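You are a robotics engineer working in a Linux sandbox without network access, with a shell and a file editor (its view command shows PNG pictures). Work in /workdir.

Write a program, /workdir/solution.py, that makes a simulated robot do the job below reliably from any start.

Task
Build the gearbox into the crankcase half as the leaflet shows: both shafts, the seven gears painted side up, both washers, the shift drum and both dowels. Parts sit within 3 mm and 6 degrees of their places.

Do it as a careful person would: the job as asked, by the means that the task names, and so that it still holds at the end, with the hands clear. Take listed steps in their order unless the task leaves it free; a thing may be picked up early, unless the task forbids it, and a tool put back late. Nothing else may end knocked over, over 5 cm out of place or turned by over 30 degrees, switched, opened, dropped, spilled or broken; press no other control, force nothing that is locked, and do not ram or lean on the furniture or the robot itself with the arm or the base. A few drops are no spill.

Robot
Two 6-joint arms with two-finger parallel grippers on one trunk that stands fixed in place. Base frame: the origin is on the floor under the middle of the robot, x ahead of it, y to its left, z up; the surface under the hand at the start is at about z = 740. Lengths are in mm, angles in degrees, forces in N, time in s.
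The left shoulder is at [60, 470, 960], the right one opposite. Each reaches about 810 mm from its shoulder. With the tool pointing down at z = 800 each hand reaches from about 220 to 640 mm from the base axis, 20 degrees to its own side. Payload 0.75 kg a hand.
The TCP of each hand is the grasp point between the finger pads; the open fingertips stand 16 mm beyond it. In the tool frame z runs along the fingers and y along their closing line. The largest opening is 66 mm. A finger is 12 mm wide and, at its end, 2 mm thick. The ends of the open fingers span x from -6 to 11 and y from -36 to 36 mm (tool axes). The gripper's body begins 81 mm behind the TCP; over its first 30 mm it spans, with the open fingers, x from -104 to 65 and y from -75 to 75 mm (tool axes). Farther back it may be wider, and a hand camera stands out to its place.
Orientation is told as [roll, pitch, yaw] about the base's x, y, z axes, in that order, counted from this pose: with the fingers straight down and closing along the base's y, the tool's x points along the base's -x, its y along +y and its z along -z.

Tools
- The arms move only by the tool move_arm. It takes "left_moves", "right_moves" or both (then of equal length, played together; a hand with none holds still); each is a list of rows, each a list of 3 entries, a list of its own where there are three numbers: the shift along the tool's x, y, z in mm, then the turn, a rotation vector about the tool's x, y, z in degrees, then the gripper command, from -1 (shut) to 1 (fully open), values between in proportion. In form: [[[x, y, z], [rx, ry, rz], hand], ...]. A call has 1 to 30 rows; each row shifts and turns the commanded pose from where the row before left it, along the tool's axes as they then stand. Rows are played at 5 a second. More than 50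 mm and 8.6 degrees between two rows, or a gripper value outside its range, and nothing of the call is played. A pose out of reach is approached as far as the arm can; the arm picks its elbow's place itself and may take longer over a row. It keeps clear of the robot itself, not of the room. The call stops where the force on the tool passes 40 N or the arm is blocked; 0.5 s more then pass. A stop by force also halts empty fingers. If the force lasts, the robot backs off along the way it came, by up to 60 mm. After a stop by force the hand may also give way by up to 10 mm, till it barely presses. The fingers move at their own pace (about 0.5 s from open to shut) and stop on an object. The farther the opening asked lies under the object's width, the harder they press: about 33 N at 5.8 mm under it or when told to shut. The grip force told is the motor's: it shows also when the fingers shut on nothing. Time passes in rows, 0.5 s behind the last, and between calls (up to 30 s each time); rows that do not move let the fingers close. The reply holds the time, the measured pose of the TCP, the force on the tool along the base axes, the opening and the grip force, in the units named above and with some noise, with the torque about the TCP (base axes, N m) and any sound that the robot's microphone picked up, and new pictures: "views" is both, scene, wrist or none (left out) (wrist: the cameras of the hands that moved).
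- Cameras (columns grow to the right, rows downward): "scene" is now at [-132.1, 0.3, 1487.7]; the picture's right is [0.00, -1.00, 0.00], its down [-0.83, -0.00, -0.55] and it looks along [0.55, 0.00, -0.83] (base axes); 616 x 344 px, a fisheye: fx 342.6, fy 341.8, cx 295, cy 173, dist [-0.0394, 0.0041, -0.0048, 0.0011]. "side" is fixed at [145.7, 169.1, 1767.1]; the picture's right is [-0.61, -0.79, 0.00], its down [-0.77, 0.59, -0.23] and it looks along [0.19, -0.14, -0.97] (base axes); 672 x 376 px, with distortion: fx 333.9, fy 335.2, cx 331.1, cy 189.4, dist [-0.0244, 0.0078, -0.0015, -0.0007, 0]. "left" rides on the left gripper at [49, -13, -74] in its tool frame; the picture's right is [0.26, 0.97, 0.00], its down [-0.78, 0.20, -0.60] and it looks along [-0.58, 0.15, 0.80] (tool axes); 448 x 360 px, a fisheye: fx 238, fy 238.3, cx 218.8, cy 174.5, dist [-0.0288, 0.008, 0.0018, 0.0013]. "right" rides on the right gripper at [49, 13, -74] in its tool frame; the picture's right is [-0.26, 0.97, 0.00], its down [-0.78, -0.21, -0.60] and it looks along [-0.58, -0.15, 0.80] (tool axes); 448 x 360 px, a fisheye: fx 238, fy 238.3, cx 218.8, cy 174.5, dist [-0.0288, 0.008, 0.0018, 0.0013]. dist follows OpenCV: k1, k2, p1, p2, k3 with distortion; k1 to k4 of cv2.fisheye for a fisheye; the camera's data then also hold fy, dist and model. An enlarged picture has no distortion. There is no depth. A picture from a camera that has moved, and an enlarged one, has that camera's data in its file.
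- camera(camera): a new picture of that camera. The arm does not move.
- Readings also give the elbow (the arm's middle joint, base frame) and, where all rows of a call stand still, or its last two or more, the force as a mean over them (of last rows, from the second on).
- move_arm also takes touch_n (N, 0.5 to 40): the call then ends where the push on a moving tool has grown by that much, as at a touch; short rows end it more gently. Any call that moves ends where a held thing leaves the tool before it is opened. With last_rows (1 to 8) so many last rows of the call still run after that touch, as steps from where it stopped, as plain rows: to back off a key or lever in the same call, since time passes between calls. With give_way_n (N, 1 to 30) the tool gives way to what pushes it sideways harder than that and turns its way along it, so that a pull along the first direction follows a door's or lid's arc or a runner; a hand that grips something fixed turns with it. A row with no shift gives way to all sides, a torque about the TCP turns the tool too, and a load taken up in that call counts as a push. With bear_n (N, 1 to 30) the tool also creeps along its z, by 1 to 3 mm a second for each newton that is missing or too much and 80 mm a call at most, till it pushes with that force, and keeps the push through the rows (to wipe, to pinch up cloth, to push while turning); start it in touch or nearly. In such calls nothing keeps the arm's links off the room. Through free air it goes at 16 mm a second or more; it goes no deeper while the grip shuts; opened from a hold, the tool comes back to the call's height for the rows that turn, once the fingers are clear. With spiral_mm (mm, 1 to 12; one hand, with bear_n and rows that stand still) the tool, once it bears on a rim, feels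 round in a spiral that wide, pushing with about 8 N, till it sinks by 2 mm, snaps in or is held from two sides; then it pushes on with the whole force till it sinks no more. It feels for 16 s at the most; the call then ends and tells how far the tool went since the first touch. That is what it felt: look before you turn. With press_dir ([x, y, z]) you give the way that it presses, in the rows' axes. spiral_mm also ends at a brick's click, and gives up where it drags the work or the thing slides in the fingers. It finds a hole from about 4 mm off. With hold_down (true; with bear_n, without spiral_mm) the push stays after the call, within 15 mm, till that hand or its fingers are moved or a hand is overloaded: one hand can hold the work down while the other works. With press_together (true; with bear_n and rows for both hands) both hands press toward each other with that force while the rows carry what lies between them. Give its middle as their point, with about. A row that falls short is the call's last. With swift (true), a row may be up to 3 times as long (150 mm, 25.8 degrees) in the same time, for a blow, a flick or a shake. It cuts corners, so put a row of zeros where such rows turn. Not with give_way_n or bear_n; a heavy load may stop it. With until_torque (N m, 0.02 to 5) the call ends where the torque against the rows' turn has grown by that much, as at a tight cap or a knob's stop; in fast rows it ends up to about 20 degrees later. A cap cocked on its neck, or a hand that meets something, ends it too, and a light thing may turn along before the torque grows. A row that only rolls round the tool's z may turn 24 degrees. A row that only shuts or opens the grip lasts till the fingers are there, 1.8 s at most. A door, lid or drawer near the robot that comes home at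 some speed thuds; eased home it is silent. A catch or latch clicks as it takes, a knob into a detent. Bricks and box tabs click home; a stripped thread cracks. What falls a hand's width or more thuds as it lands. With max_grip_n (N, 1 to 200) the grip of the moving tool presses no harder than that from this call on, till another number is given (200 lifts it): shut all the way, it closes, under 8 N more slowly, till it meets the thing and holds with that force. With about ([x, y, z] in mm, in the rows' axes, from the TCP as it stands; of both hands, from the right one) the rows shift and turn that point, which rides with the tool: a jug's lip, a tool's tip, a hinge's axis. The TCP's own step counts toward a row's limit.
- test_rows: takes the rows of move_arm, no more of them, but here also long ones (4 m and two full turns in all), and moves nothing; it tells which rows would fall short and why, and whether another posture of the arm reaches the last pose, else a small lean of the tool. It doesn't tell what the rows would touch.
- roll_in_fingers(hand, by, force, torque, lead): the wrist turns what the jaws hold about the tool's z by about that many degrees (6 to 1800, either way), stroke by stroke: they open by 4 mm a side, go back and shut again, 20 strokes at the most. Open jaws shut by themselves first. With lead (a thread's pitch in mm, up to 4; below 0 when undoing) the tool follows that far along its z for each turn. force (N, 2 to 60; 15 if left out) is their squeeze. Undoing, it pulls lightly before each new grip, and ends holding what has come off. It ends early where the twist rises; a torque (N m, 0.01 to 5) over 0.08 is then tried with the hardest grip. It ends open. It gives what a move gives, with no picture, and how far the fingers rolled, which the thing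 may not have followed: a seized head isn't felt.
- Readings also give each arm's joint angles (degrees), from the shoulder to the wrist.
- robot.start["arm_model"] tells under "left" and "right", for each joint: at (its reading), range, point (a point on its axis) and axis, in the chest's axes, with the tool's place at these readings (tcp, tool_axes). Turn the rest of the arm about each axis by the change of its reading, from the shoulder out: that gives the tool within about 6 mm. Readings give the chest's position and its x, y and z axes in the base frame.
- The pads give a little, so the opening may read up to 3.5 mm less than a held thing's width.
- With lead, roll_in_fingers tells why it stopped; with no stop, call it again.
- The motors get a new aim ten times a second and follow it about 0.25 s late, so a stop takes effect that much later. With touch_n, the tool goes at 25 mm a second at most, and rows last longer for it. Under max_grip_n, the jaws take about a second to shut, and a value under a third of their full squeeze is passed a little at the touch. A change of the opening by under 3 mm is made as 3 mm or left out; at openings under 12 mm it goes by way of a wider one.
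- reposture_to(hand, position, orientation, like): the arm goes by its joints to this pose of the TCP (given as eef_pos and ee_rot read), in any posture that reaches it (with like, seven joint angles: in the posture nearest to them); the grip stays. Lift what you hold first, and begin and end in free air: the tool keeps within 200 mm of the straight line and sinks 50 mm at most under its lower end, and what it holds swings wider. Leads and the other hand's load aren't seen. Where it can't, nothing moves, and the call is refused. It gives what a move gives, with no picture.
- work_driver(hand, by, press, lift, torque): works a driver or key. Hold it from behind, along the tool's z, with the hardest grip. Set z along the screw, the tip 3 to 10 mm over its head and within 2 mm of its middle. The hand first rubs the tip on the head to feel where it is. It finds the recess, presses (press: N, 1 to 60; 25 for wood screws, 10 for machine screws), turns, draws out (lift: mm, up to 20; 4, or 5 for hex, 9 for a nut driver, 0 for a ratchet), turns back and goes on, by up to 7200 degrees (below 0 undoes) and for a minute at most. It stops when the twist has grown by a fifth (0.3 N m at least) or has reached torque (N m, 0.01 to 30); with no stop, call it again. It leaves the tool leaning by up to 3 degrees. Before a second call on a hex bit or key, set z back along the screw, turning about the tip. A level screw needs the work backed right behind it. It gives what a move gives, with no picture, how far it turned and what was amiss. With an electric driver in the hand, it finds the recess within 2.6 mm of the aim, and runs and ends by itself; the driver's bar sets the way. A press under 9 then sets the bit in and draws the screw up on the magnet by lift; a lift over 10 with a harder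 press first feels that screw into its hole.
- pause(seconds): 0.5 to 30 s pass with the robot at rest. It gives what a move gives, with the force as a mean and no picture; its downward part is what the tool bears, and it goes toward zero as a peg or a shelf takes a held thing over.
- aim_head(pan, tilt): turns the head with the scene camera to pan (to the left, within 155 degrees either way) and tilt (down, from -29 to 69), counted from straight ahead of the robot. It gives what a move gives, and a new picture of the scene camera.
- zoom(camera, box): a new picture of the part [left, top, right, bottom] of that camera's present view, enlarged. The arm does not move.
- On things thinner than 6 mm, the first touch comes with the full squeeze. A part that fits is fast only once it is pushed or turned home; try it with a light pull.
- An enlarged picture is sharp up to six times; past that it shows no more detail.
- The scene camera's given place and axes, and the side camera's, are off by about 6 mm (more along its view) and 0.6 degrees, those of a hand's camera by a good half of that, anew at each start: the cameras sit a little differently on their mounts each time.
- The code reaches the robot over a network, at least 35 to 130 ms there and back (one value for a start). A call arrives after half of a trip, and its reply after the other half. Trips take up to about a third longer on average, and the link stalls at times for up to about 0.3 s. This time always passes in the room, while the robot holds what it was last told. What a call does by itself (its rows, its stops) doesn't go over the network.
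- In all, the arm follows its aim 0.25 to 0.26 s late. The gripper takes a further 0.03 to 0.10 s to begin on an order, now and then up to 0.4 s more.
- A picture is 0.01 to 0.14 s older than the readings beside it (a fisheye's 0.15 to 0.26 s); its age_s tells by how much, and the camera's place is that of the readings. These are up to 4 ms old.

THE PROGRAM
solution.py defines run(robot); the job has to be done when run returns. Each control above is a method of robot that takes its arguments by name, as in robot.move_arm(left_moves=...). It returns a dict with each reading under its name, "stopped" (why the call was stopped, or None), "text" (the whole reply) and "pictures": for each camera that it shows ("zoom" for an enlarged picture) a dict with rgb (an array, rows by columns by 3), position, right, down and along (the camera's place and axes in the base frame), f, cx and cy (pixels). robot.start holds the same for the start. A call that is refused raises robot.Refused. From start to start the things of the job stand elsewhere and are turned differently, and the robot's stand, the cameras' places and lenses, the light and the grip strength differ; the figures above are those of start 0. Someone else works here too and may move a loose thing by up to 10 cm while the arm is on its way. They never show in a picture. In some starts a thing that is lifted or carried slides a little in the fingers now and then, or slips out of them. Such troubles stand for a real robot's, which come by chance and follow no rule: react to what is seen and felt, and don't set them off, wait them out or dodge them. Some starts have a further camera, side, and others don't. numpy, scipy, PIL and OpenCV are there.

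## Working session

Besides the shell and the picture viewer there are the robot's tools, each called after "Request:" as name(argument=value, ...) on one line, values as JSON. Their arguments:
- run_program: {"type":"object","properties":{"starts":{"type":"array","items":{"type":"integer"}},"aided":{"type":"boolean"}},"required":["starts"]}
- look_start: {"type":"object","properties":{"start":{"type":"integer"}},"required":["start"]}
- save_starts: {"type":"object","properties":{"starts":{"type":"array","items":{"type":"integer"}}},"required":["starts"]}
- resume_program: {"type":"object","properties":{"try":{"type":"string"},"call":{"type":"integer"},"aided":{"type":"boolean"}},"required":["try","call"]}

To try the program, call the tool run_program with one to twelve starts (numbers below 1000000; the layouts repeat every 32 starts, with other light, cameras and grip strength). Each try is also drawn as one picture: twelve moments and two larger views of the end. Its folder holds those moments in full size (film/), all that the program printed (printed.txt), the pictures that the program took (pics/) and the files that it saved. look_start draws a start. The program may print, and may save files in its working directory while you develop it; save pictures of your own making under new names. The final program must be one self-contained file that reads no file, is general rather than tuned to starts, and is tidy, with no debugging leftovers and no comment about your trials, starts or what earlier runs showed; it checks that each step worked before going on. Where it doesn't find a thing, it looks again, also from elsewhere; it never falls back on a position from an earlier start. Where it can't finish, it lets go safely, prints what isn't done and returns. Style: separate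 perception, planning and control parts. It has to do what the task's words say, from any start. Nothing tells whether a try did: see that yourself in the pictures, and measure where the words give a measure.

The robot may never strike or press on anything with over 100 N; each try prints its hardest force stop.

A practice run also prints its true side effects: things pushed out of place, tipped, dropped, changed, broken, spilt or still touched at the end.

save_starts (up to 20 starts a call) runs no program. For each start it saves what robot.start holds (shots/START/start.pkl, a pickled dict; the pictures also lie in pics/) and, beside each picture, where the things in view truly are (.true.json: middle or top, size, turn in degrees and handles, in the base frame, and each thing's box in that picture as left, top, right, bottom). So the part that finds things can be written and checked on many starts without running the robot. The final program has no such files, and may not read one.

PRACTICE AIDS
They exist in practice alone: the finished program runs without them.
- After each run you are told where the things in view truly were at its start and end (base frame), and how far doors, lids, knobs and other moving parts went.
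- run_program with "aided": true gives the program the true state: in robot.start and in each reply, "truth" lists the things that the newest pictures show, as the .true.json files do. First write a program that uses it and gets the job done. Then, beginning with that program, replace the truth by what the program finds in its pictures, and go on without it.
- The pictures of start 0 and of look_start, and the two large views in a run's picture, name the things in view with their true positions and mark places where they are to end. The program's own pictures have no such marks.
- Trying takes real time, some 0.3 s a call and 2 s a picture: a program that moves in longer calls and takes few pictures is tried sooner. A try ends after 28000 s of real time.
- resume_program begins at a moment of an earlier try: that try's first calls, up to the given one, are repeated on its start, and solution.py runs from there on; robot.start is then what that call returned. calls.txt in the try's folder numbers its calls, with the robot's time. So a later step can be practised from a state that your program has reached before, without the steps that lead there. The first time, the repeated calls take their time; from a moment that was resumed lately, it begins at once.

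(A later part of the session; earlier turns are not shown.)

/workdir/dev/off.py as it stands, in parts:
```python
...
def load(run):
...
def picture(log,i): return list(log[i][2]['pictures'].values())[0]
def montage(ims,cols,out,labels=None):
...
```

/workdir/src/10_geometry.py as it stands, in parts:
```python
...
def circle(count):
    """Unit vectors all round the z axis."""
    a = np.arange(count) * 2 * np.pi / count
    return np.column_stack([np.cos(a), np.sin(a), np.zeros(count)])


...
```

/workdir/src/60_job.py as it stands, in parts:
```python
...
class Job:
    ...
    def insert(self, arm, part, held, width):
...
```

```bash
cd /workdir; cat src/50_control.py src/60_job.py dev/rec.py dev/exp5.py dev/off.py
```

```text
# ======================================================================================
# Control
# ======================================================================================

class Trouble(Exception):
    """A step did not work out."""


class Halted(Trouble):
    """The robot ended a move before its last row."""


class Arm:
    """One arm. It brings the true tool where it is wanted, though the joints are soft and stick.

    A joint rests at its command less a lead. The lead is a bias, which is measured in free air,
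    and a play whose sign is that of the joint's last motion."""

    def __init__(self, robot, hand):
        self.robot, self.hand = robot, hand
        self.take(robot.start)
        self.command, self.bias, self.side = self.q, np.zeros(6), np.zeros(6)
        self.opening = OPEN
        self.stated_mount = self.reading.inverse() @ stated_pose(robot.start["pictures"][hand])
        self.model = ArmModel(hand, Pose(), self.stated_mount)

    def take(self, reply):
        R = Rotation.from_euler("xyz", reply[self.hand + "_ee_rot"], degrees=True).as_matrix()
        self.reading = Pose(reply[self.hand + "_eef_pos"], R @ FINGERS_DOWN)
        self.q = inverse(self.hand, self.reading)
        self.width = reply[self.hand + "_width"]
        self.force = np.array(reply[self.hand + "_wrist_force"])

    @property
    def tool(self):
        return self.model.tool(self.q)

    def play(self, q):
        reach = UPPER_ARM[2] * math.sin((q[1] + 11) * RAD) + FOREARM * math.sin((q[1] + q[2]) * RAD)
        return np.array([0.09, 0.2 + 0.0015 * reach, 0.08, 0.06, 0.08, 0.15])

    def send(self, commands, **options):
        """Commands these postures, one row each."""
        grip = float(np.clip(2 * self.opening / OPEN - 1, -1, 1))
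        for first in range(0, len(commands), 30):
            batch = commands[first:first + 30]
            poses = [forward(self.hand, q)[0] for q in [self.command] + batch]
            steps = [a.inverse() @ b for a, b in zip(poses, poses[1:])]
            rows = [[step.p.tolist(), turn_vector(step.R).tolist(), grip] for step in steps]
            reply = self.robot.move_arm(**{self.hand + "_moves": rows}, **options)
            self.take(reply)
            self.command = batch[-1]
            if reply["stopped"] or "out of reach" in reply["text"]:
                self.command, self.side = self.q, np.zeros(6)
                raise Halted(reply["stopped"] or "a pose was out of reach")

    def rows_between(self, start, end, pace):
        """Postures from one to another that lie near enough together to be rows."""
        count = 1
        while True:
            postures = np.linspace(start, end, count + 1)
            poses = [forward(self.hand, q)[0] for q in postures]
            steps = np.array([a.change_to(b) for a, b in zip(poses, poses[1:])])
            excess = max(norm(steps[:, :3], axis=1).max() / pace, norm(steps[:, 3:], axis=1).max() / 8)
            if excess <= 1:
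                return list(postures[1:])
            count = max(count + 1, int(count * excess))

    def follow(self, postures, pace=40.0, still=0, push=np.zeros(6), free=True):
        """Goes through these postures. push is added to the commands; in free air the bias is learnt."""
        commands, before, side = [self.command], self.q, self.side
        for q in postures:
            side = np.where(np.abs(q - before) > 0.02, np.sign(q - before), side)
            commands += self.rows_between(commands[-1], q + self.bias + side * self.play(q) + push, pace)
            before = q
        self.send(commands[1:] + commands[-1:] * still)
        self.side = side
        if free:
            self.bias += 0.8 * (self.command - self.q - side * self.play(self.q) - self.bias)

    def correction(self, aim, point, height_matters):
        """The joints' change that brings a point of the tool to where the aim has it.

        The stickiest joint is not turned back for a trifle; the others make up for it."""
        tool = self.tool
        miss = np.concatenate([aim.apply(point) - tool.apply(point), turn_vector(aim.R @ tool.R.T)])
        miss[3:] *= np.clip(1 - 0.3 / (norm(miss[3:]) + 1e-6), 0, 1)
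        weights = np.array([10, 10, height_matters, 2.5, 2.5, 1.0])
        J = self.model.jacobian(self.q, tool.apply(point)) * weights[:, None]
        damping = np.full(6, 0.3)
        move = np.linalg.solve(J.T @ J + np.diag(damping), J.T @ (miss * weights))
        if -0.35 < move[1] * self.side[1] < 0:
            damping[1] = 1e6
            move = np.linalg.solve(J.T @ J + np.diag(damping), J.T @ (miss * weights))
        return move

    def settle(self, aim, point, sideways=0.35, height=1.5, rounds=8):
        """Brings a point of the tool to where the aim has it, in free air; returns what is left."""
        for _ in range(rounds):
            miss = aim.apply(point) - self.tool.apply(point)
            if norm(miss[:2]) < sideways and abs(miss[2]) < height and angle_between(aim.axis, self.tool.axis) < 0.8:
                break
            self.follow([self.q + self.correction(aim, point, 2 / height)], pace=25)
        return aim.apply(point) - self.tool.apply(point)

    def lower(self, aim, point, step, limit, sway=lambda turn: np.zeros(3), turns=0):
        """Lowers the tool to the aim along an upright line, or till it pushes by `limit` mm of give.

        At the limit it tries `turns` sideways shifts. Returns the height that is left to go."""
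        push, tried = np.zeros(6), 0
        for _ in range(60):
            left = self.tool.apply(point)[2] - aim.apply(point)[2]
            give = -(self.model.jacobian(self.q, self.tool.apply(point)) @ push)[2]
            if left < 0.4 or (give >= limit and tried >= turns):
                break
            tried += give >= limit
            goal = aim.raised(max(0, left - step * (give < limit))).shifted(sway(tried))
            wanted = self.q + self.correction(goal, point, 4)
            self.follow([wanted], pace=25, push=push, free=False)
            push += 0.8 * (wanted - self.q)
        self.push = push
        return self.tool.apply(point)[2] - aim.apply(point)[2]

    def ease(self):
        """Takes the push off."""
        self.follow([self.q], free=False)

    def rise(self, height, pace=25.0):
        tool = self.tool
        postures = straight(self.model, tool, tool.raised(height), 8)
        if postures is None:
            postures = straight(self.model, tool, lifted(self.model, tool, tool.p[2] + height), 8)
        self.follow(postures, pace)

    def grip(self, opening):
        self.opening = opening
        self.send([self.command] * 3)

    def picture(self, box=None):
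        """A view from the hand's camera, placed by the arm's model."""
        if box is None:
            picture = self.robot.camera(camera=self.hand)["pictures"][self.hand]
        else:
            picture = self.robot.zoom(camera=self.hand, box=box)["pictures"]["zoom"]
        self.reading = stated_pose(picture) @ self.stated_mount.inverse()
        self.q = inverse(self.hand, self.reading)
        return View(picture, self.model.camera(self.q))


# ======================================================================================
# The job
# ======================================================================================

def box_round(view, points, least):
    """A square of the picture, within its frame, that holds these points."""
    pixels = view.project(points)
    low, high = pixels.min(0), pixels.max(0)
    half = min(max((high - low).max() / 2 + 6, least), view.size.min() / 2 - 1)
    middle = np.clip((low + high) / 2, half, view.size - 1 - half)
    return [int(v) for v in (*(middle - half), *(middle + half))]


class Job:
    def __init__(self, robot):
        self.robot = robot
        self.arms = {hand: Arm(robot, hand) for hand in SIDES}
        self.parts = gearbox()

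    def relief(self, without=None):
        return self.bench.with_parts([part for part in self.parts if part is not without])

    def set_up(self):
        for arm in self.arms.values():
            arm.follow([PARKED])
        picture = self.robot.aim_head(pan=0, tilt=52)["pictures"]["scene"]
        base = find_case(View(picture, stated_pose(picture))).pose.inverse()
        self.scene = View(picture, base @ stated_pose(picture))
        box = box_round(self.scene, CASE_EDGES.points, 60)
        close = View(self.robot.zoom(camera="scene", box=box)["pictures"]["zoom"], self.scene.pose)
        self.scene.pose = locate_camera([close], stiffness(10, 10, 15, 0.7, 0.7, 0.7)).pose
        self.bench = Relief.of_bench(base)
        for arm in self.arms.values():
            arm.model = ArmModel(arm.hand, base, arm.stated_mount)

    def travel(self, arm, q, part=None, held=None):
        points = gripper_points(arm.width)[::3]
        if part:
            points = np.vstack([points, held.apply(part.shape.hull)])
        postures = route(arm.model, self.relief(without=part), arm.q, q, points)
        if postures is None:
            raise Trouble("there is no free way")
        arm.follow(postures, pace=30 if part else 45, still=2)

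    def use(self, arm):
        for other in self.arms.values():
            if other is not arm and np.abs(other.q - PARKED).max() > 10:
                self.travel(other, PARKED)
        if arm and not arm.model.sightings:
            for _ in range(7):
                self.travel(arm, survey_posture(arm.model, self.relief(), arm.q))
                self.look(arm)

    def look(self, arm, part=None):
        """A picture from the hand's camera. Where the crankcase shows in it, the arm learns from it."""
        view = arm.picture()
        view.blockers = [Fingers(arm.tool, arm.width), *self.parts]
        doubt = arm.model.doubt(arm.q)
        loose = stiffness(20, 20, 20, 5, 5, 5)
        if np.sqrt(np.diag(doubt)[3:]).max() > 0.4:
            fit = search_camera(view, loose)
        else:
            fit = locate_camera([view], np.linalg.inv(doubt))
            guess, view.pose = view.pose, fit.pose
            fit = locate_camera([view], loose, (2, 1.5))
            view.pose = guess
        trace("look", arm.hand, fit.matched, fit.expected, view.pose.change_to(fit.pose))
        if fit.matched > 50 and fit.share > 0.5:
            arm.model.learn(arm.q, fit)
        view.pose = arm.model.camera(arm.q)
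        view.blockers = [Fingers(arm.tool, arm.width), self.bench, *(p for p in self.parts if p is not part)]
        return view

    def close_up(self, arm, view, part):
        skin = part.pose.apply(part.shape.hull)
        close = arm.picture(box_round(view, skin[view.framed(skin)], 40))
        close.blockers = view.blockers
        return close

    def measure(self, arm, part, span, **options):
        view = self.look(arm, part)
        fit = measure_resting([view], part.shape, part.pose, span, **options)
        first = fit
        part.pose, before = fit.pose, part.pose
        close = self.close_up(arm, view, part)
        fit = measure_resting([close], part.shape, fit.pose, 1.5, **options)
        part.pose = fit.pose
        trace("measure", part.name, first.matched, first.expected, fit.matched, fit.expected, fit.pose.p, fit.pose.axis, "moved", fit.pose.p - before.p)
        show(part, close, fit.pose)
        return fit

    def measure_held(self, arm, part, held):
        part.pose = arm.tool @ held
        view = self.look(arm, part)
        part.pose = arm.tool @ held
        close = self.close_up(arm, view, part)
        fit = measure_held([close], part.shape, arm.tool, arm.tool @ held, 3)
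        now = arm.tool.inverse() @ fit.pose
        trace("held", part.name, fit.matched, fit.expected, "shift", now.p - held.p, "turn", turn_vector(swing(held.axis, now.axis)), "w", arm.width)
        show(part, close, fit.pose)
        return now

    def plan(self, part):
        relief, best = self.relief(without=part), (np.inf, None)
        for held, width, cost in grasps(part.shape):
            for arm in self.arms.values():
                if cost >= best[0]:
                    continue
                pick = pick_stance(arm.model, relief, part, held, width)
                seat = pick and cost + pick.cost < best[0] and seat_stance(arm.model, relief, part, held, width)
                if seat and cost + pick.cost + seat.cost < best[0]:
                    best = (cost + pick.cost + seat.cost, (arm, held, width))
        trace("plan", part.name, best[0], best[1] and (best[1][0].hand, best[1][1].axis))
        if best[1] is None:
            raise Trouble("no grasp")
        return best[1]

    def pick(self, arm, part, held, width):
        relief = self.relief(without=part)
        stance = pick_stance(arm.model, relief, part, held, width)
        top = part.pose.apply(part.shape.hull)[:, 2].max() - stance.tool.apply(PINCH)[2]
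        arm.opening = OPEN
        self.travel(arm, arm.model.joints(stance.tool.raised(max(top, 0) + HOVER)))
        before = part.pose
        self.measure(arm, part, 12)
        aim = stance.tool.shifted(part.pose.p - before.p)
        arm.opening = stance.opening
        arm.settle(aim.raised(max(top, 0) + 14), PINCH, 1.0, 4)
        arm.follow(straight(arm.model, arm.tool, aim.raised(9), 10))
        miss = arm.settle(aim.raised(5), PINCH, 0.4, 2.5)
        left = arm.lower(aim.raised(-1 if part.shape is WASHER else 0), PINCH, 2.5, 7)
        held = arm.tool.inverse() @ part.pose
        trace("at part", miss, left, aim.apply(PINCH) - arm.tool.apply(PINCH), arm.force)
        arm.grip(0)
        trace("gripped", arm.width, aim.apply(PINCH) - arm.tool.apply(PINCH))
        held = arm.tool.inverse() @ part.pose
        held = held.shifted([0, -held.apply(UP * held.local(PINCH)[2])[1], 0])
        arm.rise(35)
        return self.measure_held(arm, part, held)

    def insert(self, arm, part, held, width):
        relief = self.relief(without=part)
        stance = seat_stance(arm.model, relief, part, held, width)
        low = (stance.tool @ held).p[2]
        self.travel(arm, arm.model.joints(stance.tool.raised(part.mouth - low + 25)), part, held)
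        held = self.measure_held(arm, part, held)
        target = part.seat.p.copy()
        if part.carrier:
            target[:2] = part.carrier.pose.along(part.carrier.shape.length)[:2]
        R = swing(stance.tool.R @ held.axis, UP) @ stance.tool.R
        aim = Pose(np.array([*target[:2], low]) - R @ held.p, R)
        depth = part.mouth - low
        arm.settle(aim.raised(depth + 10), held.p, 1.0, 3)
        miss = arm.settle(aim.raised(depth + 4), held.p, 0.3, 1.5)
        trace("over mouth", miss)
        left = arm.lower(aim.raised(max(0, depth - 6)), held.p, 2.5, 12, lambda k: about_z(137.5 * k) @ [0.5 * math.sqrt(k), 0, 0], 12)
        trace("entered", left, aim.apply(held.p) - arm.tool.apply(held.p), arm.force)
        left = arm.lower(aim.raised(-1), held.p, 5, 12, lambda k: about_z(137.5 * k) @ [0.4 * math.sqrt(k), 0, 0], 3)
        trace("down", left, aim.apply(held.p) - arm.tool.apply(held.p), arm.force)
        arm.ease()
        arm.grip(stance.opening)
        part.pose = Pose([*target[:2], part.seat.p[2]])
        top = max(part.mouth, part.pose.along(part.shape.length)[2])
        arm.rise(top - arm.tool.apply(PINCH)[2] + 25)
        arm.grip(OPEN)
        self.measure(arm, part, 2, tilt=1, lift=3)
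        trace("seat miss", part.pose.p - part.seat.p)


# ---- development only: records all calls, so that a try can be replayed offline ----
import pickle as _pickle, time as _time, traceback as _tb
np.set_printoptions(linewidth=200, suppress=True, precision=2)
_TRACE = open('trace.txt', 'w')
def _strip(r):
    r = dict(r)
    r['pictures'] = {n: {k: v for k, v in p.items() if k != 'rgb'} for n, p in r.get('pictures', {}).items()}
    return r
class Recorder:
    def __init__(s, robot):
        s._r = robot; s.start = robot.start; s.Refused = robot.Refused
        s.log = [('start', {}, _strip(robot.start))]; s.notes = []; s.truth = {}; s.t0 = _time.time()
        s._truth(robot.start)
    def _truth(s, r):
        if r.get('truth'): s.truth = r['truth']
    def __getattr__(s, name):
        def call(**k):
            try: r = getattr(s._r, name)(**k)
            except s.Refused as e:
                s.log.append((name, k, {'refused': str(e)})); trace('REFUSED', name, e); raise
            s.log.append((name, k, _strip(r))); s._truth(r)
            if r.get('stopped'): trace('STOPPED', r['stopped'])
            return r
        return call
    def note(s, *a): s.notes.append((len(s.log) - 1,) + a)
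    def save(s): _pickle.dump((s.log, s.notes), open('log.pkl', 'wb'))
REC = None
def trace(*a):
    print(f'{len(REC.log)-1:4d}', *a, file=_TRACE); _TRACE.flush()
def run(robot):
    global REC
    REC = Recorder(robot)
    try: main(REC)
    except Exception: print(_tb.format_exc()[-1500:]); trace(_tb.format_exc())
    finally: REC.save(); print('calls', len(REC.log), 'real', round(_time.time() - REC.t0), 'cpu', round(_time.process_time()))
def show(part, view, pose):
    REC.note('fit', part.name, view.pose.p, view.pose.R, pose.p, pose.R, view.project(visible_edges(part.shape, view, pose).points))
def true_poses(job, truth):
    T = {t['name']: np.array(t['centre']) for t in truth}
    O = T['main shaft'] * [1,1,0] + [-85.0, 188.8, 0]
    left = list(truth)
    for part in job.parts:
        key = {'gear': part.name.replace(' gear', ' marked gear'), 'washer': 'thrust washer', 'dowel': 'case dowel'}.get(part.name.split()[-1], part.name)
        c = [t for t in left if t['name'] == key]
        if not c: trace('no truth', part.name); continue
        t = max(c, key=lambda t: t['centre'][1]); left.remove(t)
        part.pose = Pose([*(np.array(t['centre']) - O)[:2], t['foot_top_z'][0]])
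    return O
_follow = Arm.follow
def follow(s, postures, *a, **k):
    try: _follow(s, postures, *a, **k)
    finally: trace('    move', len(postures), s.tool.p, 'miss', s.model.tool(postures[-1]).p - s.tool.p, 'lead', s.command - s.q, 'F', s.force, 'w', s.width)
Arm.follow = follow
def main(robot):
    job = Job(robot); truth = robot.start['truth']; job.set_up()
    truth = list({(t['name'], tuple(t['centre'])): t for t in list(truth) + list(robot.truth)}.values())
    true_poses(job, truth)
    job.bench.fill(rectangle(165, 420, -300, 160), 850); job.bench.fill(rectangle(230, 420, -300, 160), 1000)
    for part in job.parts:
        try:
            arm, held, width = job.plan(part); job.use(arm)
            held = job.pick(arm, part, held, width)
            job.insert(arm, part, held, width)
        except Trouble as e:
            trace('TROUBLE', e); print(part.name, e)
            if isinstance(e, Halted): return
    job.use(None)
"""offline helpers"""
import glob,pickle,os,re,sys,json
import numpy as np, cv2
np.set_printoptions(linewidth=200,suppress=True,precision=2)
def source(pat='src/*.py'): return ''.join(open(f).read() for f in sorted(glob.glob('/workdir/'+pat)))
class Pic(dict):
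    def __missing__(s,k):
        if k=='rgb': return cv2.imread(s['file'])[:,:,::-1].copy()
        raise KeyError(k)
def load(run):
    d=glob.glob(f'/workdir/runs/{run}*')[0] if not os.path.isdir(run) else run
    log,notes=pickle.load(open(d+'/log.pkl','rb'))
    files={}
    for f in sorted(glob.glob(d+'/pics/*.png'),key=lambda f:int(os.path.basename(f).split('_')[0])):
        files.setdefault(os.path.basename(f)[:-4].split('_')[1],[]).append(f)
    for n,k,r in log:
        for name in list(r.get('pictures',{})):
            r['pictures'][name]=Pic(r['pictures'][name],file=files[name].pop(0) if files.get(name) else None)
    return log,notes
def picture(log,i): return list(log[i][2]['pictures'].values())[0]
def montage(ims,cols,out,labels=None):
    H=max(i.shape[0] for i in ims);W=max(i.shape[1] for i in ims); rows=(len(ims)+cols-1)//cols
    M=np.zeros((rows*H,cols*W,3),np.uint8)
    for k,i in enumerate(ims):
        i=np.ascontiguousarray(i)
        if labels is not None: cv2.putText(i,str(labels[k]),(3,14),0,0.5,(255,255,0),1)
        M[k//cols*H:k//cols*H+i.shape[0],k%cols*W:k%cols*W+i.shape[1]]=i
    cv2.imwrite('/workdir/view/'+out,M[:,:,::-1])
```

```bash
cd /workdir; ls runs/008_start0; wc runs/008_start0/trace.txt; cut -c1-220 runs/008_start0/trace.txt | head -120
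```

```text
calls.txt
film
film.png
log.pkl
pics
printed.txt
solution.py
trace.txt
  183  3712 19785 runs/008_start0/trace.txt
   1     move 1 [ 265.8  524.7 1041.5] miss [-1.45  0.05  1.17] lead [ 0.92 -0.88  0.1  -1.14  0.29  1.1 ] F [6.8 2.  3.1] w 66.0
   2     move 1 [ 264.9 -524.5 1041.4] miss [-0.55 -0.25  1.27] lead [ 0.75 -0.63 -0.09 -1.06  0.18  0.93] F [ 5.6 -0.9  4.2] w 66.0
   4 plan main shaft 0.028340932745362257 ('right', array([ 0.,  0., -1.]))
   5     move 3 [ 51.72 -49.09 920.6 ] miss [ 4.1  -2.67  8.32] lead [ 0.04  0.33 -0.34  0.09  0.32  0.06] F [-15.6 -11.   -2. ] w 66.0
   6 look right 400 416 [-9.43 11.61 -4.3  -3.42 -1.37 -3.17]
   8     move 3 [-146.17  -48.79  942.97] miss [-1.38 -2.4  -4.96] lead [ 0.04 -1.31  0.42  0.37 -0.5  -0.12] F [ 1.   7.7 -2.8] w 66.0
   9 look right 466 471 [-0.14  1.6  -0.87 -0.39  0.72 -0.57]
  11     move 3 [  63.86 -134.2   945.44] miss [ 0.16 -0.89  0.34] lead [-0.13  0.18  0.18  0.07 -0.26  0.02] F [-10.6  -1.9  -0.7] w 66.0
  12 look right 490 495 [-1.19  1.58  1.18 -0.4  -0.2   0.29]
  13     move 3 [-37.28 -88.54 943.97] miss [-1.04 -0.44 -1.94] lead [ 0.12 -1.3   0.3  -0.16 -0.02 -0.17] F [ 7.9  6.8 -1.3] w 66.0
  14 look right 376 396 [-0.62  0.12 -0.07  0.06 -0.23 -0.02]
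  15     move 3 [-116.29   14.3   936.02] miss [-0.73  1.27  2.39] lead [ 0.18  0.11  0.03 -0.02 -0.09 -0.31] F [ -1.7 -11.4   0.7] w 66.0
  16 look right 439 444 [-0.51 -0.75 -0.39  0.08  0.    0.07]
  17     move 3 [ 41.51 -90.93 947.48] miss [1.85 0.16 2.46] lead [-0.14 -1.69 -0.47  0.15 -0.04  0.03] F [ 0.2  0.3 -4.3] w 66.0
  18 look right 424 440 [ 1.28  1.21 -0.23 -0.17  0.27  0.13]
  19     move 3 [-119.56   48.82  973.38] miss [-0.56 -0.87 -1.24] lead [ 0.02  0.24 -0.07  0.25  0.15  0.48] F [ -5.7 -15.3  -3.3] w 66.0
  20 look right 485 489 [ 0.9  -0.42  1.    0.02  0.16  0.03]
  21     move 3 [  88.91 -184.88  913.98] miss [-1.75 -2.67 -1.98] lead [-0.06 -2.16  1.14 -0.31 -0.54 -0.11] F [12.4  7.6 -0.2] w 66.0
  22 look right 183 192 [ 0.14  0.04  0.2  -0.09  0.03 -0.05]
  23 measure main shaft 152 184 177 184 [  85.12 -189.01  744.14] [0. 0. 1.] moved [ 0.12 -0.21  0.14]
  24     move 1 [  86.53 -186.72  890.98] miss [ 0.05 -1.5  -3.41] lead [-0.15  0.3   0.8  -0.51 -0.22 -0.16] F [1.5 2.4 2.8] w 31.0
  25     move 1 [  86.33 -188.13  886.  ] miss [0.95 0.31 0.3 ] lead [-0.12  0.39  0.44 -0.56 -0.07 -0.06] F [1.8 2.2 3.9] w 31.0
  26     move 1 [  86.34 -188.65  884.  ] miss [0.96 0.84 2.1 ] lead [-0.08  0.25  0.14 -0.6   0.04 -0.05] F [-7.3 -3.9 -0.2] w 31.0
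  27     move 1 [  86.56 -188.95  884.81] miss [0.76 1.16 1.23] lead [ 0.16  0.27 -0.06 -0.6   0.03  0.24] F [-10.4  -7.3  -1.4] w 31.0
  28     move 1 [  86.98 -188.52  885.96] miss [0.34 0.76 0.12] lead [ 0.11  0.28 -0.06 -0.36 -0.1   0.05] F [-11.3  -8.1  -1. ] w 31.0
  29     move 6 [  90.3 -186.1  835.3] miss [-3.02 -1.66 -4.16] lead [ 0.08  0.1   1.31 -0.25 -1.04  0.03] F [2.9 0.5 3.7] w 31.0
  30     move 1 [  87.26 -187.81  827.29] miss [-0.07  0.02  0.02] lead [ 0.13  0.29  0.77 -0.26 -0.49  0.42] F [3.3 2.1 3.9] w 31.0
  31     move 1 [  87.05 -187.49  825.49] miss [ 0.2  -0.27 -0.7 ] lead [ 0.08  0.43  0.64 -0.25 -0.39  0.23] F [1.3 0.7 3.1] w 31.0
  32     move 1 [  87.04 -187.39  822.79] miss [ 0.2  -0.39  0.2 ] lead [-0.14  0.42  0.6  -0.25 -0.31  0.16] F [0.8 0.8 3.3] w 31.0
  33     move 1 [  87.04 -187.59  821.89] miss [ 0.2  -0.19  0.27] lead [-0.16  0.36  0.67 -0.25 -0.39 -0.13] F [0.9 0.7 4.8] w 31.0
  33 at part [-0.02  0.04 -0.14] -0.263339306659077 [ 0.21 -0.18  0.26] [0.9 0.7 4.8]
  34 gripped 16.1 [ 0.02 -0.11  0.48]
  35     move 5 [  83.77 -189.86  846.53] miss [ 3.45  2.17 10.14] lead [-0.02 -2.48  0.07 -0.32 -0.22  0.17] F [-0.5 -0.5 -8.5] w 16.1
  36 look right 95 97 [-1.11 -0.86 -2.43  0.17 -0.18 -0.04]
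  37 held main shaft 44 85 shift [3.69 0.99 0.96] turn [-0.78  0.1   0.01] w 16.1
  38     move 5 [  4.07   6.94 897.19] miss [ -2.16  -1.49 -11.94] lead [ 0.07 -1.6   1.05  0.03 -0.69 -0.01] F [ 9.7 11.6  0.3] w 16.1
  39 look right 264 276 [ 0.15  1.63  0.7  -0.18  0.07 -0.05]
  40 held main shaft 56 95 shift [-6.05  1.07 -0.43] turn [-0.54 -2.47  0.04] w 16.1
  41     move 1 [  0.67   0.65 863.09] miss [0.12 1.21 7.08] lead [ 0.13 -0.71  1.6  -0.01 -1.17 -0.18] F [-11.1 -15.   -3. ] w 16.1
  42     move 1 [  0.76   1.57 865.18] miss [0.59 1.23 4.32] lead [ 0.17 -0.66  0.78 -0.07 -0.66  0.05] F [-11.8 -14.9  -4.1] w 16.1
  43     move 1 [  1.35   3.21 868.21] miss [ 0.1  -0.32  1.35] lead [ 0.08 -0.7   0.78  0.08 -0.51  0.25] F [ 1.6  1.8 -0.1] w 16.1
  44     move 1 [  2.24   4.01 867.71] miss [-0.83 -0.88 -3.99] lead [ 0.12 -0.48  1.32  0.04 -0.84  0.31] F [-2.2 -3.5  0.7] w 16.1
  45     move 1 [  0.86   2.98 859.82] miss [0.48 0.04 3.92] lead [ 0.05 -0.71  0.86  0.13 -0.4   0.29] F [5.1 6.1 0.4] w 16.1
  46     move 1 [  0.96   2.9  865.72] miss [ 0.4   0.25 -2.07] lead [-0.15 -0.54  0.92  0.26 -0.66 -0.01] F [-12.5 -16.3  -3.8] w 16.1
  47     move 1 [  2.24   4.41 865.11] miss [-0.85 -1.21 -1.41] lead [-0.12 -0.47  0.98  0.19 -0.47 -0.22] F [-11.2 -13.5  -2.7] w 16.1
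  48     move 1 [  1.95   3.49 863.8 ] miss [-0.52 -0.39 -0.1 ] lead [-0.1  -0.81  1.77  0.16 -0.71  0.14] F [2.5 3.5 0.2] w 16.1
  49     move 1 [  1.85   3.29 863.5 ] miss [-0.25 -0.07  0.19] lead [-0.09 -0.65  1.42  0.17 -0.4   0.16] F [ 2.1  2.6 -0.1] w 16.1
  50     move 1 [  1.75   3.19 863.3 ] miss [-0.19 -0.02  0.38] lead [-0.09 -0.76  1.4   0.2  -0.47  0.15] F [1.5 2.2 0.1] w 16.1
  50 over mouth [-0.22  0.03  0.39]
  51     move 1 [  1.36   2.78 861.71] miss [ 0.22  0.48 -0.91] lead [-0.09 -0.55  1.35  0.24 -0.66  0.16] F [2.4 3.4 0.8] w 16.1
  52     move 1 [  1.65   3.18 861.2 ] miss [-0.11  0.07 -1.99] lead [-0.08 -0.51  1.61  0.23 -0.93  0.16] F [3.1 3.6 1.9] w 16.1
  53     move 1 [  1.75   3.58 859.7 ] miss [-0.18 -0.33 -1.  ] lead [-0.09 -0.6   1.9   0.23 -1.09  0.16] F [-0.2  1.3  1.6] w 16.1
  54     move 1 [  2.04   3.78 859.41] miss [-0.44 -0.48 -2.21] lead [-0.09 -0.34  1.79  0.26 -0.94  0.18] F [ 9.2 12.  12.3] w 16.1
  55     move 1 [  1.94   3.68 859.51] miss [-0.47 -0.49 -2.61] lead [-0.08 -0.32  2.17  0.26 -1.21  0.12] F [-10.2 -14.3   2.9] w 16.1
  56     move 1 [  1.94   3.57 859.4 ] miss [-0.48 -0.42 -2.4 ] lead [-0.05 -0.02  1.94  0.18 -0.97  0.11] F [10.  12.2 13.1] w 16.1
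  57     move 1 [  1.94   3.47 859.4 ] miss [-0.53 -0.55 -2.5 ] lead [-0.03  0.09  2.11  0.17 -1.04  0.17] F [ 8.5 11.9 15.3] w 16.1
  58     move 1 [  1.63   3.17 859.4 ] miss [-0.26 -0.37 -2.51] lead [-0.03  0.7   1.33  0.16 -0.39  0.11] F [ 9.6 11.4 16.1] w 16.1
  59     move 1 [  1.45   2.47 859.31] miss [-0.69  0.37  0.08] lead [ 0.2   0.57  1.46  0.09 -0.3  -0.16] F [1.3 2.6 7.7] w 16.1
  60     move 1 [  1.45   2.36 859.21] miss [-0.21 -0.41  0.09] lead [ 0.18  0.6   1.39  0.09 -0.12 -0.1 ] F [ 6.1  6.8 11.2] w 16.1
  61     move 1 [  1.25   2.16 859.21] miss [0.26 0.96 0.  ] lead [ 0.22  0.42  1.57  0.11 -0.7  -0.02] F [ -8.9 -13.5   5.1] w 16.1
  62     move 1 [  1.15   2.16 859.21] miss [-0.82  0.56 -0.  ] lead [ 0.31  0.48  1.46  0.11 -0.53  0.34] F [ -9.8 -13.6   5.1] w 16.1
  63     move 1 [  1.25   2.16 859.21] miss [0.9  0.02 0.  ] lead [ 0.04  0.6   1.23  0.1  -0.5  -0.04] F [ -9.3 -11.6   5.2] w 16.1
  64     move 1 [  1.15   2.47 859.21] miss [-0.31  1.43  0.  ] lead [ 0.33  0.63  1.16  0.15 -0.68  0.31] F [ -5.9 -10.5   7.6] w 16.1
  65     move 1 [  1.16   2.47 859.23] miss [-0.31 -0.48 -0.03] lead [ 0.26  0.53  1.35  0.27 -0.63  0.26] F [ 1.6  0.5 10.3] w 16.1
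  66     move 1 [  1.46   2.87 859.22] miss [0.93 0.56 0.02] lead [ 0.07  0.5   1.41  0.18 -1.   -0.08] F [-10.9 -15.4   6.4] w 16.1
  67     move 1 [  0.96   3.18 859.33] miss [-0.9   0.66 -0.12] lead [ 0.33  0.6   1.24  0.42 -0.79  0.17] F [-0.8 -3.6  9.8] w 16.1
  68     move 1 [  1.06   3.18 859.33] miss [ 1.   -1.26 -0.  ] lead [-0.02  0.7   1.05  0.4  -0.53 -0.24] F [ 9.6 11.1 15. ] w 16.1
  69     move 1 [  1.74   4.49 859.33] miss [-0.17  0.04  0.01] lead [ 0.2   0.36  1.7   0.4  -1.06 -0.25] F [ -7.7 -12.    8.2] w 16.1
  70     move 1 [  0.85   3.28 859.02] miss [-0.85 -0.66  0.28] lead [ 0.24 -1.51  1.32  0.38 -0.46  0.05] F [12.2 13.6  3.8] w 16.1
  70 entered 5.318125133778608 [  0.34  -0.26 -15.32] [12.2 13.6  3.8]
  71     move 1 [  0.45   2.78 859.04] miss [ 0.66  0.13 -5.  ] lead [-0.15 -1.96  0.73  0.24 -0.35  0.04] F [12.2 17.1  1.8] w 16.1
  72     move 1 [  1.04   3.07 858.91] miss [-0.05 -0.41 -4.87] lead [-0.11  0.26  1.29  0.09 -0.89 -0.17] F [-12.9 -14.7   5.4] w 16.1
  73     move 1 [  1.34   3.58 859.02] miss [-0.18 -0.99 -5.12] lead [-0.18  0.51  1.62  0.17 -1.15 -0.37] F [-1.  -1.6 12.7] w 16.1
  74     move 1 [  1.92   4.18 859.11] miss [-0.78 -1.56 -5.1 ] lead [-0.17  1.13  1.2   0.1  -0.57 -0.31] F [ 6.7  9.8 17.2] w 16.1
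  75     move 1 [  1.24   3.07 859.12] miss [-0.54 -0.44 -0.02] lead [-0.18  0.88  1.33  0.05 -0.5  -0.35] F [ -9.7 -12.5   7.3] w 16.1
  76     move 1 [  1.24   3.07 859.02] miss [-0.12 -1.08  0.09] lead [-0.24  0.9   1.28  0.06 -0.23 -0.42] F [ 1.7  2.9 11.9] w 16.1
  77     move 1 [  1.15   2.36 858.62] miss [0.22 0.59 0.39] lead [-0.22  0.85  1.29  0.09 -0.44 -0.26] F [ -9.6 -12.2   6. ] w 16.1
  77 down 15.896311440799991 [ -0.07   0.29 -14.9 ] [ -9.6 -12.2   6. ]
  78     move 1 [  0.17   1.05 858.41] miss [0.98 1.32 0.21] lead [-0.08 -0.85  1.53  0.07 -1.05 -0.16] F [-2.9 -3.9  0.4] w 16.1
  80     move 8 [  0.15   0.11 921.34] miss [ 0.42  0.93 -2.74] lead [-0.07 -0.58  1.58  0.08 -0.94 -0.34] F [-10.1 -14.6  -1.6] w 23.2
  82 look right 332 341 [-0.47 -0.12 -0.05 -0.01 -0.03 -0.07]
  83 measure main shaft 147 183 154 183 [  0.05   0.7  766.56] [-0. -0.  1.] moved [0.05 0.7  0.86]
  83 seat miss [0.05 0.7  0.86]
  83 plan countershaft 0.14491206930060044 ('right', array([-0.12,  0.  , -0.99]))
  84     move 3 [  31.59 -238.25  898.69] miss [ 4.59 -0.12 -2.46] lead [-0.08 -1.41  0.51 -0.57 -0.51  0.39] F [ 9.1  5.1 -1. ] w 66.0
  85 look right 139 144 [-0.76 -0.16 -0.33  0.12 -0.2  -0.04]
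  86 measure countershaft 149 181 166 181 [  35.02 -238.78  744.24] [ 0. -0.  1.] moved [0.02 0.02 0.24]
  87     move 1 [  34.72 -238.07  875.1 ] miss [ 0.7  -0.71 -3.55] lead [-0.2   0.77  0.25 -0.54 -0.14  0.31] F [0.9 1.7 3.6] w 31.0
  88     move 1 [  35.1  -239.46  869.71] miss [1.05 1.06 0.84] lead [-0.06  0.8  -0.29 -0.69  0.12  0.47] F [-4.1 -2.1  0.5] w 31.0
  89     move 1 [  34.94 -239.38  868.23] miss [1.23 0.98 2.17] lead [ 0.08  0.62 -0.42 -0.53  0.22  0.2 ] F [-7.3 -5.   0.6] w 31.0
  90     move 1 [  36.35 -238.49  869.92] miss [-0.14  0.12  0.43] lead [ 0.1   0.57 -0.33 -0.54  0.2   0.23] F [-8.8 -4.6 -0.1] w 31.0
  91     move 4 [  38.66 -235.99  833.74] miss [-2.45 -2.36 -2.27] lead [ 0.04  0.45  0.57 -0.7  -0.34  0.33] F [2.8 0.3 4.8] w 31.0
  92     move 1 [  36.9  -237.72  828.05] miss [-0.76 -0.67 -0.41] lead [-0.14  0.47  0.5  -0.73 -0.13  0.22] F [2.7 1.7 3.5] w 31.0
  93     move 1 [  36.3  -238.33  827.14] miss [-0.12 -0.04  0.23] lead [-0.11  0.45  0.48 -0.81 -0.08  0.7 ] F [1.2 1.8 3. ] w 31.0
  94     move 1 [  35.1  -239.15  823.64] miss [1.08 0.78 1.01] lead [-0.07  0.38  0.39 -0.87 -0.26  0.5 ] F [-2.5 -0.9  1.4] w 31.0
  95     move 1 [  34.82 -239.75  821.45] miss [1.42 1.38 1.01] lead [-0.08  0.45 -0.08 -0.63 -0.2   0.46] F [-8.  -4.6  1.7] w 31.0
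  95 at part [-0.12 -0.05  0.33] -1.0087702767327755 [1.45 1.43 1.01] [-8.  -4.6  1.7]
  96 gripped 16.1 [1.25 1.23 1.11]
  97     move 5 [  30.42 -242.02  847.92] miss [4.6  2.47 8.44] lead [-0.12 -1.95 -0.23 -0.69 -0.03  0.25] F [-0.6 -0.1 -7.4] w 16.0
  98 look right 59 67 [ 0.8   1.32 -2.77 -0.03 -0.15  0.24]
  99 held countershaft 79 92 shift [-5.48  0.04 -0.29] turn [-0.52 -5.02  0.08] w 16.0
 100     move 4 [  1.31 -39.25 885.6 ] miss [-2.01  1.33 -2.5 ] lead [-0.    0.01  0.56  0.2  -0.74 -0.5 ] F [-3.9 -3.6  0.5] w 16.0
 101 look right 180 192 [-0.31  0.54  0.23 -0.08 -0.09 -0.03]
 102 held countershaft 79 95 shift [0.5  0.17 0.23] turn [-0.16  0.53 -0.  ] w 16.0
 103     move 1 [  1.03 -36.87 871.94] miss [-1.82 -0.74 -3.12] lead [-0.19  0.15  0.8   0.35 -0.66 -0.4 ] F [1.1 0.8 2.4] w 16.0
 104     move 1 [ -1.   -37.12 867.85] miss [ 0.2  -0.48  0.49] lead [-0.17  0.07  0.72  0.12 -0.55 -0.38] F [1.6 1.7 2.2] w 16.0
 105     move 1 [  0.06 -36.93 862.74] miss [-0.68 -0.83 -0.36] lead [-0.16 -0.05  1.03  0.09 -0.63 -0.33] F [2.3 2.4 1.3] w 16.0
 106     move 1 [ -0.54 -38.24 859.85] miss [0.09 0.56 2.46] lead [-0.13  0.01  0.43  0.09  0.15 -0.37] F [1.1 2.3 0.9] w 16.0
 107     move 1 [ -1.6  -39.08 860.24] miss [1.15 1.34 2.05] lead [ 0.04 -0.13  0.22  0.1  -0.21 -0.26] F [ -9.4 -10.9  -2.4] w 16.0
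 108     move 1 [ -0.99 -38.07 862.53] miss [ 0.65  0.44 -0.22] lead [ 0.01 -0.23  0.55  0.13 -0.72 -0.31] F [ -9.8 -11.   -1.8] w 16.0
 109     move 1 [  0.17 -36.85 862.21] miss [-0.4  -0.65  0.1 ] lead [-0.14 -0.28  0.76  0.01 -0.67 -0.26] F [-2.1 -0.5 -0.2] w 16.0
 110     move 1 [  0.36 -37.86 860.62] miss [-0.46  0.35  1.65] lead [-0.07 -0.22  0.32 -0.12  0.04 -0.18] F [3.3 4.  1.2] w 16.0
 111     move 1 [  0.17 -37.97 860.31] miss [-0.3   0.4   1.94] lead [ 0.16 -0.31  0.02 -0.15  0.25  0.14] F [-2.8 -3.1 -1.7] w 16.0
 112     move 1 [ -0.52 -37.87 861.32] miss [0.14 0.05 1.03] lead [ 0.13 -2.58  0.55 -0.1  -0.33  0.06] F [ 5.6  6.8 -5.5] w 16.0
 112 over mouth [0.39 0.39 1.03]
 113     move 1 [ -0.13 -37.14 861.35] miss [-0.24 -0.59 -2.51] lead [ 0.06 -2.48  0.91  0.03 -0.7  -0.25] F [ 9.2 10.8 -4. ] w 16.0
 114     move 1 [ -0.15 -36.22 861.25] miss [-0.36 -1.46 -2.4 ] lead [-0.01 -2.43  1.19  0.16 -0.76 -0.21] F [10.2 11.3 -3. ] w 16.0
 115     move 1 [ -0.56 -37.94 857.75] miss [-0.12  0.14  1.01] lead [-0.12 -2.46  0.95  0.06 -0.5  -0.19] F [10.5 13.  -2. ] w 16.0
 116     move 1 [ -0.18 -38.53 856.76] miss [-0.58  0.46 -1.51] lead [-0.08 -2.31  1.01  0.15 -0.65 -0.15] F [10.2 11.6 -2.8] w 16.0
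 117     move 1 [ -0.31 -38.62 854.36] miss [-0.69  0.42 -0.08] lead [ 0.2  -2.3   0.95  0.05 -0.52  0.29] F [10.8 10.7 -2.4] w 16.0
```

```bash
cd /workdir; cut -c1-200 runs/008_start0/trace.txt | tail -63
```

```text
 118     move 1 [ -0.52 -38.72 853.56] miss [-0.54  0.3  -1.2 ] lead [ 0.25 -2.31  1.21  0.07 -0.87  0.31] F [10.7 10.9 -2.9] w 16.0
 119     move 1 [ -0.53 -38.71 853.06] miss [-0.52  0.29 -0.71] lead [ 0.29 -2.23  1.15  0.07 -0.8   0.26] F [11.  10.4 -1.4] w 16.0
 120     move 1 [ -0.53 -38.71 853.06] miss [-0.58  0.21 -0.71] lead [ 0.34 -2.25  1.29  0.08 -0.94  0.32] F [10.   9.6 -2.4] w 16.0
 121     move 1 [ -0.84 -39.   851.68] miss [-0.27  0.5   0.68] lead [ 0.35 -2.19  1.02  0.16 -0.64  0.23] F [11.5 10.5 -2.4] w 16.0
 121 entered -0.6719796731472343 [-0.41  0.5  -9.33] [11.5 10.5 -2.4]
 122     move 1 [ -0.84 -38.79 851.19] miss [-0.24  0.41 -4.51] lead [ 0.14  0.01  0.22  0.13 -0.45  0.04] F [-5.9 -7.5 -0.4] w 16.0
 123     move 1 [ -0.67 -37.58 850.08] miss [-0.45 -0.78 -3.89] lead [ 0.12  0.32  0.22  0.1  -0.37  0.13] F [1.1 1.1 3.1] w 16.0
 124     move 1 [ -0.88 -37.38 844.99] miss [-0.19 -1.03  0.11] lead [-0.16  0.21  0.42  0.23 -0.14 -0.05] F [-1.   0.6  2.3] w 16.0
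 125     move 1 [ -0.59 -37.61 843.95] miss [-0.49 -0.72 -2.6 ] lead [-0.09  0.36  0.65  0.05 -0.38 -0.18] F [-1.7 -2.1  4.4] w 16.0
 126     move 1 [ -0.49 -37.61 843.85] miss [-0.45 -0.83 -2.5 ] lead [-0.12  0.46  0.85  0.07 -0.52 -0.32] F [0.2 0.  6.9] w 16.0
 127     move 1 [  0.19 -37.61 843.44] miss [-1.14 -0.82 -2.09] lead [-0.05  0.49  1.1  -0.02 -0.57 -0.22] F [ 5.1  5.6 12.3] w 16.1
 128     move 1 [  0.01 -37.9  843.48] miss [-1.13 -0.21 -0.03] lead [ 0.13  0.52  0.98  0.06 -0.06 -0.24] F [-0.2 -2.2  7.4] w 16.1
 129     move 1 [ -0.67 -38.6  843.59] miss [-0.18 -0.16 -0.11] lead [ 0.09  0.57  0.89  0.26  0.06 -0.65] F [-2.7 -4.3  4.7] w 16.1
 130     move 1 [ -0.55 -38.62 843.58] miss [-0.11  0.9   0.01] lead [ 0.15  0.49  0.88  0.28 -0.31 -0.65] F [-0.2 -1.6  6. ] w 16.1
 130 down 2.229271196137802 [-0.33  0.65 -1.23] [-0.2 -1.6  6. ]
 131     move 1 [ -0.64 -38.62 843.78] miss [ 0.1  0.  -0.2] lead [ 0.12 -0.5   0.32  0.01 -0.12 -0.13] F [-6.8 -9.1 -2.1] w 16.1
 133     move 8 [ -2.33 -37.36 904.88] miss [ 1.2  -0.75 -2.11] lead [-0.08 -2.33  0.39  0.18 -0.29 -0.27] F [-0.5 -1.3 -4.7] w 23.2
 135 look right 300 317 [-0.24  0.1   0.02 -0.04 -0.02  0.02]
 136 measure countershaft 126 181 158 181 [ -0.61 -38.63 766.51] [ 0. -0.  1.] moved [-0.61  0.17  0.81]
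 136 seat miss [-0.61  0.17  0.81]
 136 plan red gear 2.075725615840048 ('left', array([ 0.24,  0.  , -0.97]))
 137     move 3 [-154.52 -511.76 1045.13] miss [ 2.66  0.04 -1.17] lead [ 1.04 -0.6  -0.12 -1.1   0.29  1.25] F [ 5.9 -1.1  1.7] w 65.6
 138     move 3 [ -2.09  35.25 956.3 ] miss [ 3.13 -0.27  4.22] lead [ 0.32  0.53 -0.41  0.11 -0.03  0.06] F [-11.1  13.4  -3.4] w 66.0
 139 look left 395 426 [-6.96  0.02  0.15 -0.95  1.58  1.44]
 141     move 3 [-111.8    24.24  930.75] miss [ 1.57  2.78 -1.7 ] lead [ 0.1  -1.4   0.18  0.09 -0.33 -0.  ] F [  2.2 -11.   -3.2] w 66.0
 142 look left 370 382 [ 4.72  4.66  0.97 -0.26  0.1   0.55]
 143     move 3 [ 68.3   87.57 956.59] miss [ 0.49 -0.43  0.56] lead [ 0.04  0.5  -0.29 -0.03 -0.14 -0.18] F [-14.4   8.3  -2. ] w 66.0
 144 look left 357 380 [-0.43  2.26  0.09 -0.48 -0.25  0.1 ]
 145     move 3 [-140.45  -64.75  950.34] miss [ 1.43  1.66 -5.62] lead [ 0.04 -1.42  0.71  0.03 -0.59  0.21] F [  0.4 -14.5   1.6] w 66.0
 146 look left 379 390 [-0.2   0.06 -0.04 -0.09 -0.22 -0.07]
 148     move 3 [ 13.61 159.27 952.77] miss [-0.11 -1.85  4.18] lead [ 0.14 -1.49  0.09 -0.33 -0.35  0.51] F [ 5.3 -4.6 -4.3] w 66.0
 149 look left 394 413 [ 0.41 -0.03 -0.18 -0.02  0.1  -0.06]
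 150     move 3 [-90.86  -3.85 988.8 ] miss [ 0.75 -0.42 -0.12] lead [ 0.06  0.83 -0.86  0.08  0.28 -0.14] F [-6.2 17.6 -4.6] w 66.0
 151 look left 420 434 [-0.26 -0.03  0.37  0.01  0.01  0.04]
 152     move 3 [ 76.18 125.34 964.42] miss [-1.52 -0.15 -1.01] lead [ 0.04  0.37  0.24 -0.05 -0.2   0.27] F [-5.6  2.3  1.3] w 66.0
 153 look left 271 289 [-0.79 -0.38  0.37  0.11 -0.15 -0.01]
 154     move 3 [ 45.72 238.61 801.87] miss [0.05 0.75 2.23] lead [ 0.29 -1.96  0.47 -0.58 -0.31  0.25] F [12.2 -6.  -3.2] w 66.0
 155 look left 3 3 [-0.13  0.    0.12 -0.   -0.   -0.01]
 156 measure red gear 77 84 80 84 [ 41.1  240.71 739.55] [0. 0. 1.] moved [ 0.1   0.51 -0.45]
 157     move 1 [ 46.79 238.88 783.96] miss [-1.33  1.29 -5.61] lead [ 0.02  0.84  0.22 -0.47 -0.14  0.01] F [ 1.7 -1.7  2.7] w 66.0
 158     move 1 [ 46.1  239.39 778.42] miss [-0.29  0.54 -0.59] lead [-0.    0.82  0.16 -0.48  0.03 -0.01] F [-0.5 -0.1  2.9] w 66.0
 159     move 2 [ 43.4  241.17 763.16] miss [ 2.47 -1.3   1.83] lead [ 0.05  0.7  -0.32 -0.61 -0.13  0.38] F [-7.7  3.6  2.8] w 66.0
 160     move 1 [ 44.6  241.4  760.33] miss [ 1.3  -1.53  0.66] lead [ 0.11  0.81 -0.64 -0.55 -0.07  0.6 ] F [-9.6  5.6  3.9] w 66.0
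 161     move 1 [ 46.   240.03 760.33] miss [-0.09 -0.17  0.64] lead [ 0.29  0.78 -0.66 -0.53  0.28  0.43] F [-10.8   6.5   2.1] w 66.0
 162     move 1 [ 45.4  239.92 757.63] miss [ 0.5  -0.05  0.2 ] lead [ 0.3   0.65 -0.46 -0.62 -0.24  0.5 ] F [-9.6  6.   2.7] w 66.0
 163     move 1 [ 45.98 238.84 756.21] miss [-0.06  1.02 -0.25] lead [ 0.16  0.54 -0.16 -0.51 -0.46  0.06] F [-9.7  5.2  3.9] w 66.0
 163 at part [-0.1  -0.16  0.64] 0.25991916818850314 [-0.06  1.   -0.26] [-9.7  5.2  3.9]
 164 gripped 54.6 [-0.36  1.19 -0.06]
 165     move 5 [ 43.99 239.12 782.14] miss [ 2.3  -0.48  8.87] lead [ 0.22 -2.33 -0.41 -0.57  0.24  0.6 ] F [ 0.3  1.3 -7.7] w 54.6
 166 look left 0 0 [0. 0. 0. 0. 0. 0.]
 167 held red gear 83 85 shift [-0.28  1.2  -0.7 ] turn [0.11 0.3  0.03] w 54.6
 167 Traceback (most recent call last):
  File "solution.py", line 1391, in run
    try: main(REC)
         ~~~~^^^^^
  File "solution.py", line 1421, in main
    job.insert(arm, part, held, width)
    ~~~~~~~~~~^^^^^^^^^^^^^^^^^^^^^^^^
  File "solution.py", line 1333, in insert
    low = (stance.tool @ held).p[2]
           ^^^^^^^^^^^
AttributeError: 'NoneType' object has no attribute 'tool'
```

```bash
cd /workdir; cat > dev/fits.py <<'EOF'
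import sys; sys.path.insert(0,'/workdir/dev')
from off import *
run=sys.argv[1]; lo=int(sys.argv[2]) if len(sys.argv)>2 else 0; hi=int(sys.argv[3]) if len(sys.argv)>3 else 10**9
log,notes=load(run)
ims=[];labs=[]
for n in notes:
    if n[1]=='fit' and lo<=n[0]<=hi:
        p=picture(log,n[0]); im=p['rgb'].copy()
        s=400/max(im.shape[:2]); im=cv2.resize(im,None,fx=s,fy=s,interpolation=cv2.INTER_AREA)
        for x,y in n[-1]: cv2.circle(im,(int(round((x+.5)*s-.5)),int(round((y+.5)*s-.5))),1,(255,0,255),-1)
        ims.append(im); labs.append(f'{n[0]} {n[2]}')
montage(ims[:16],4,'fits.png',labs[:16]); print(len(ims))
EOF
python3 dev/fits.py 008
```

```text
10
```

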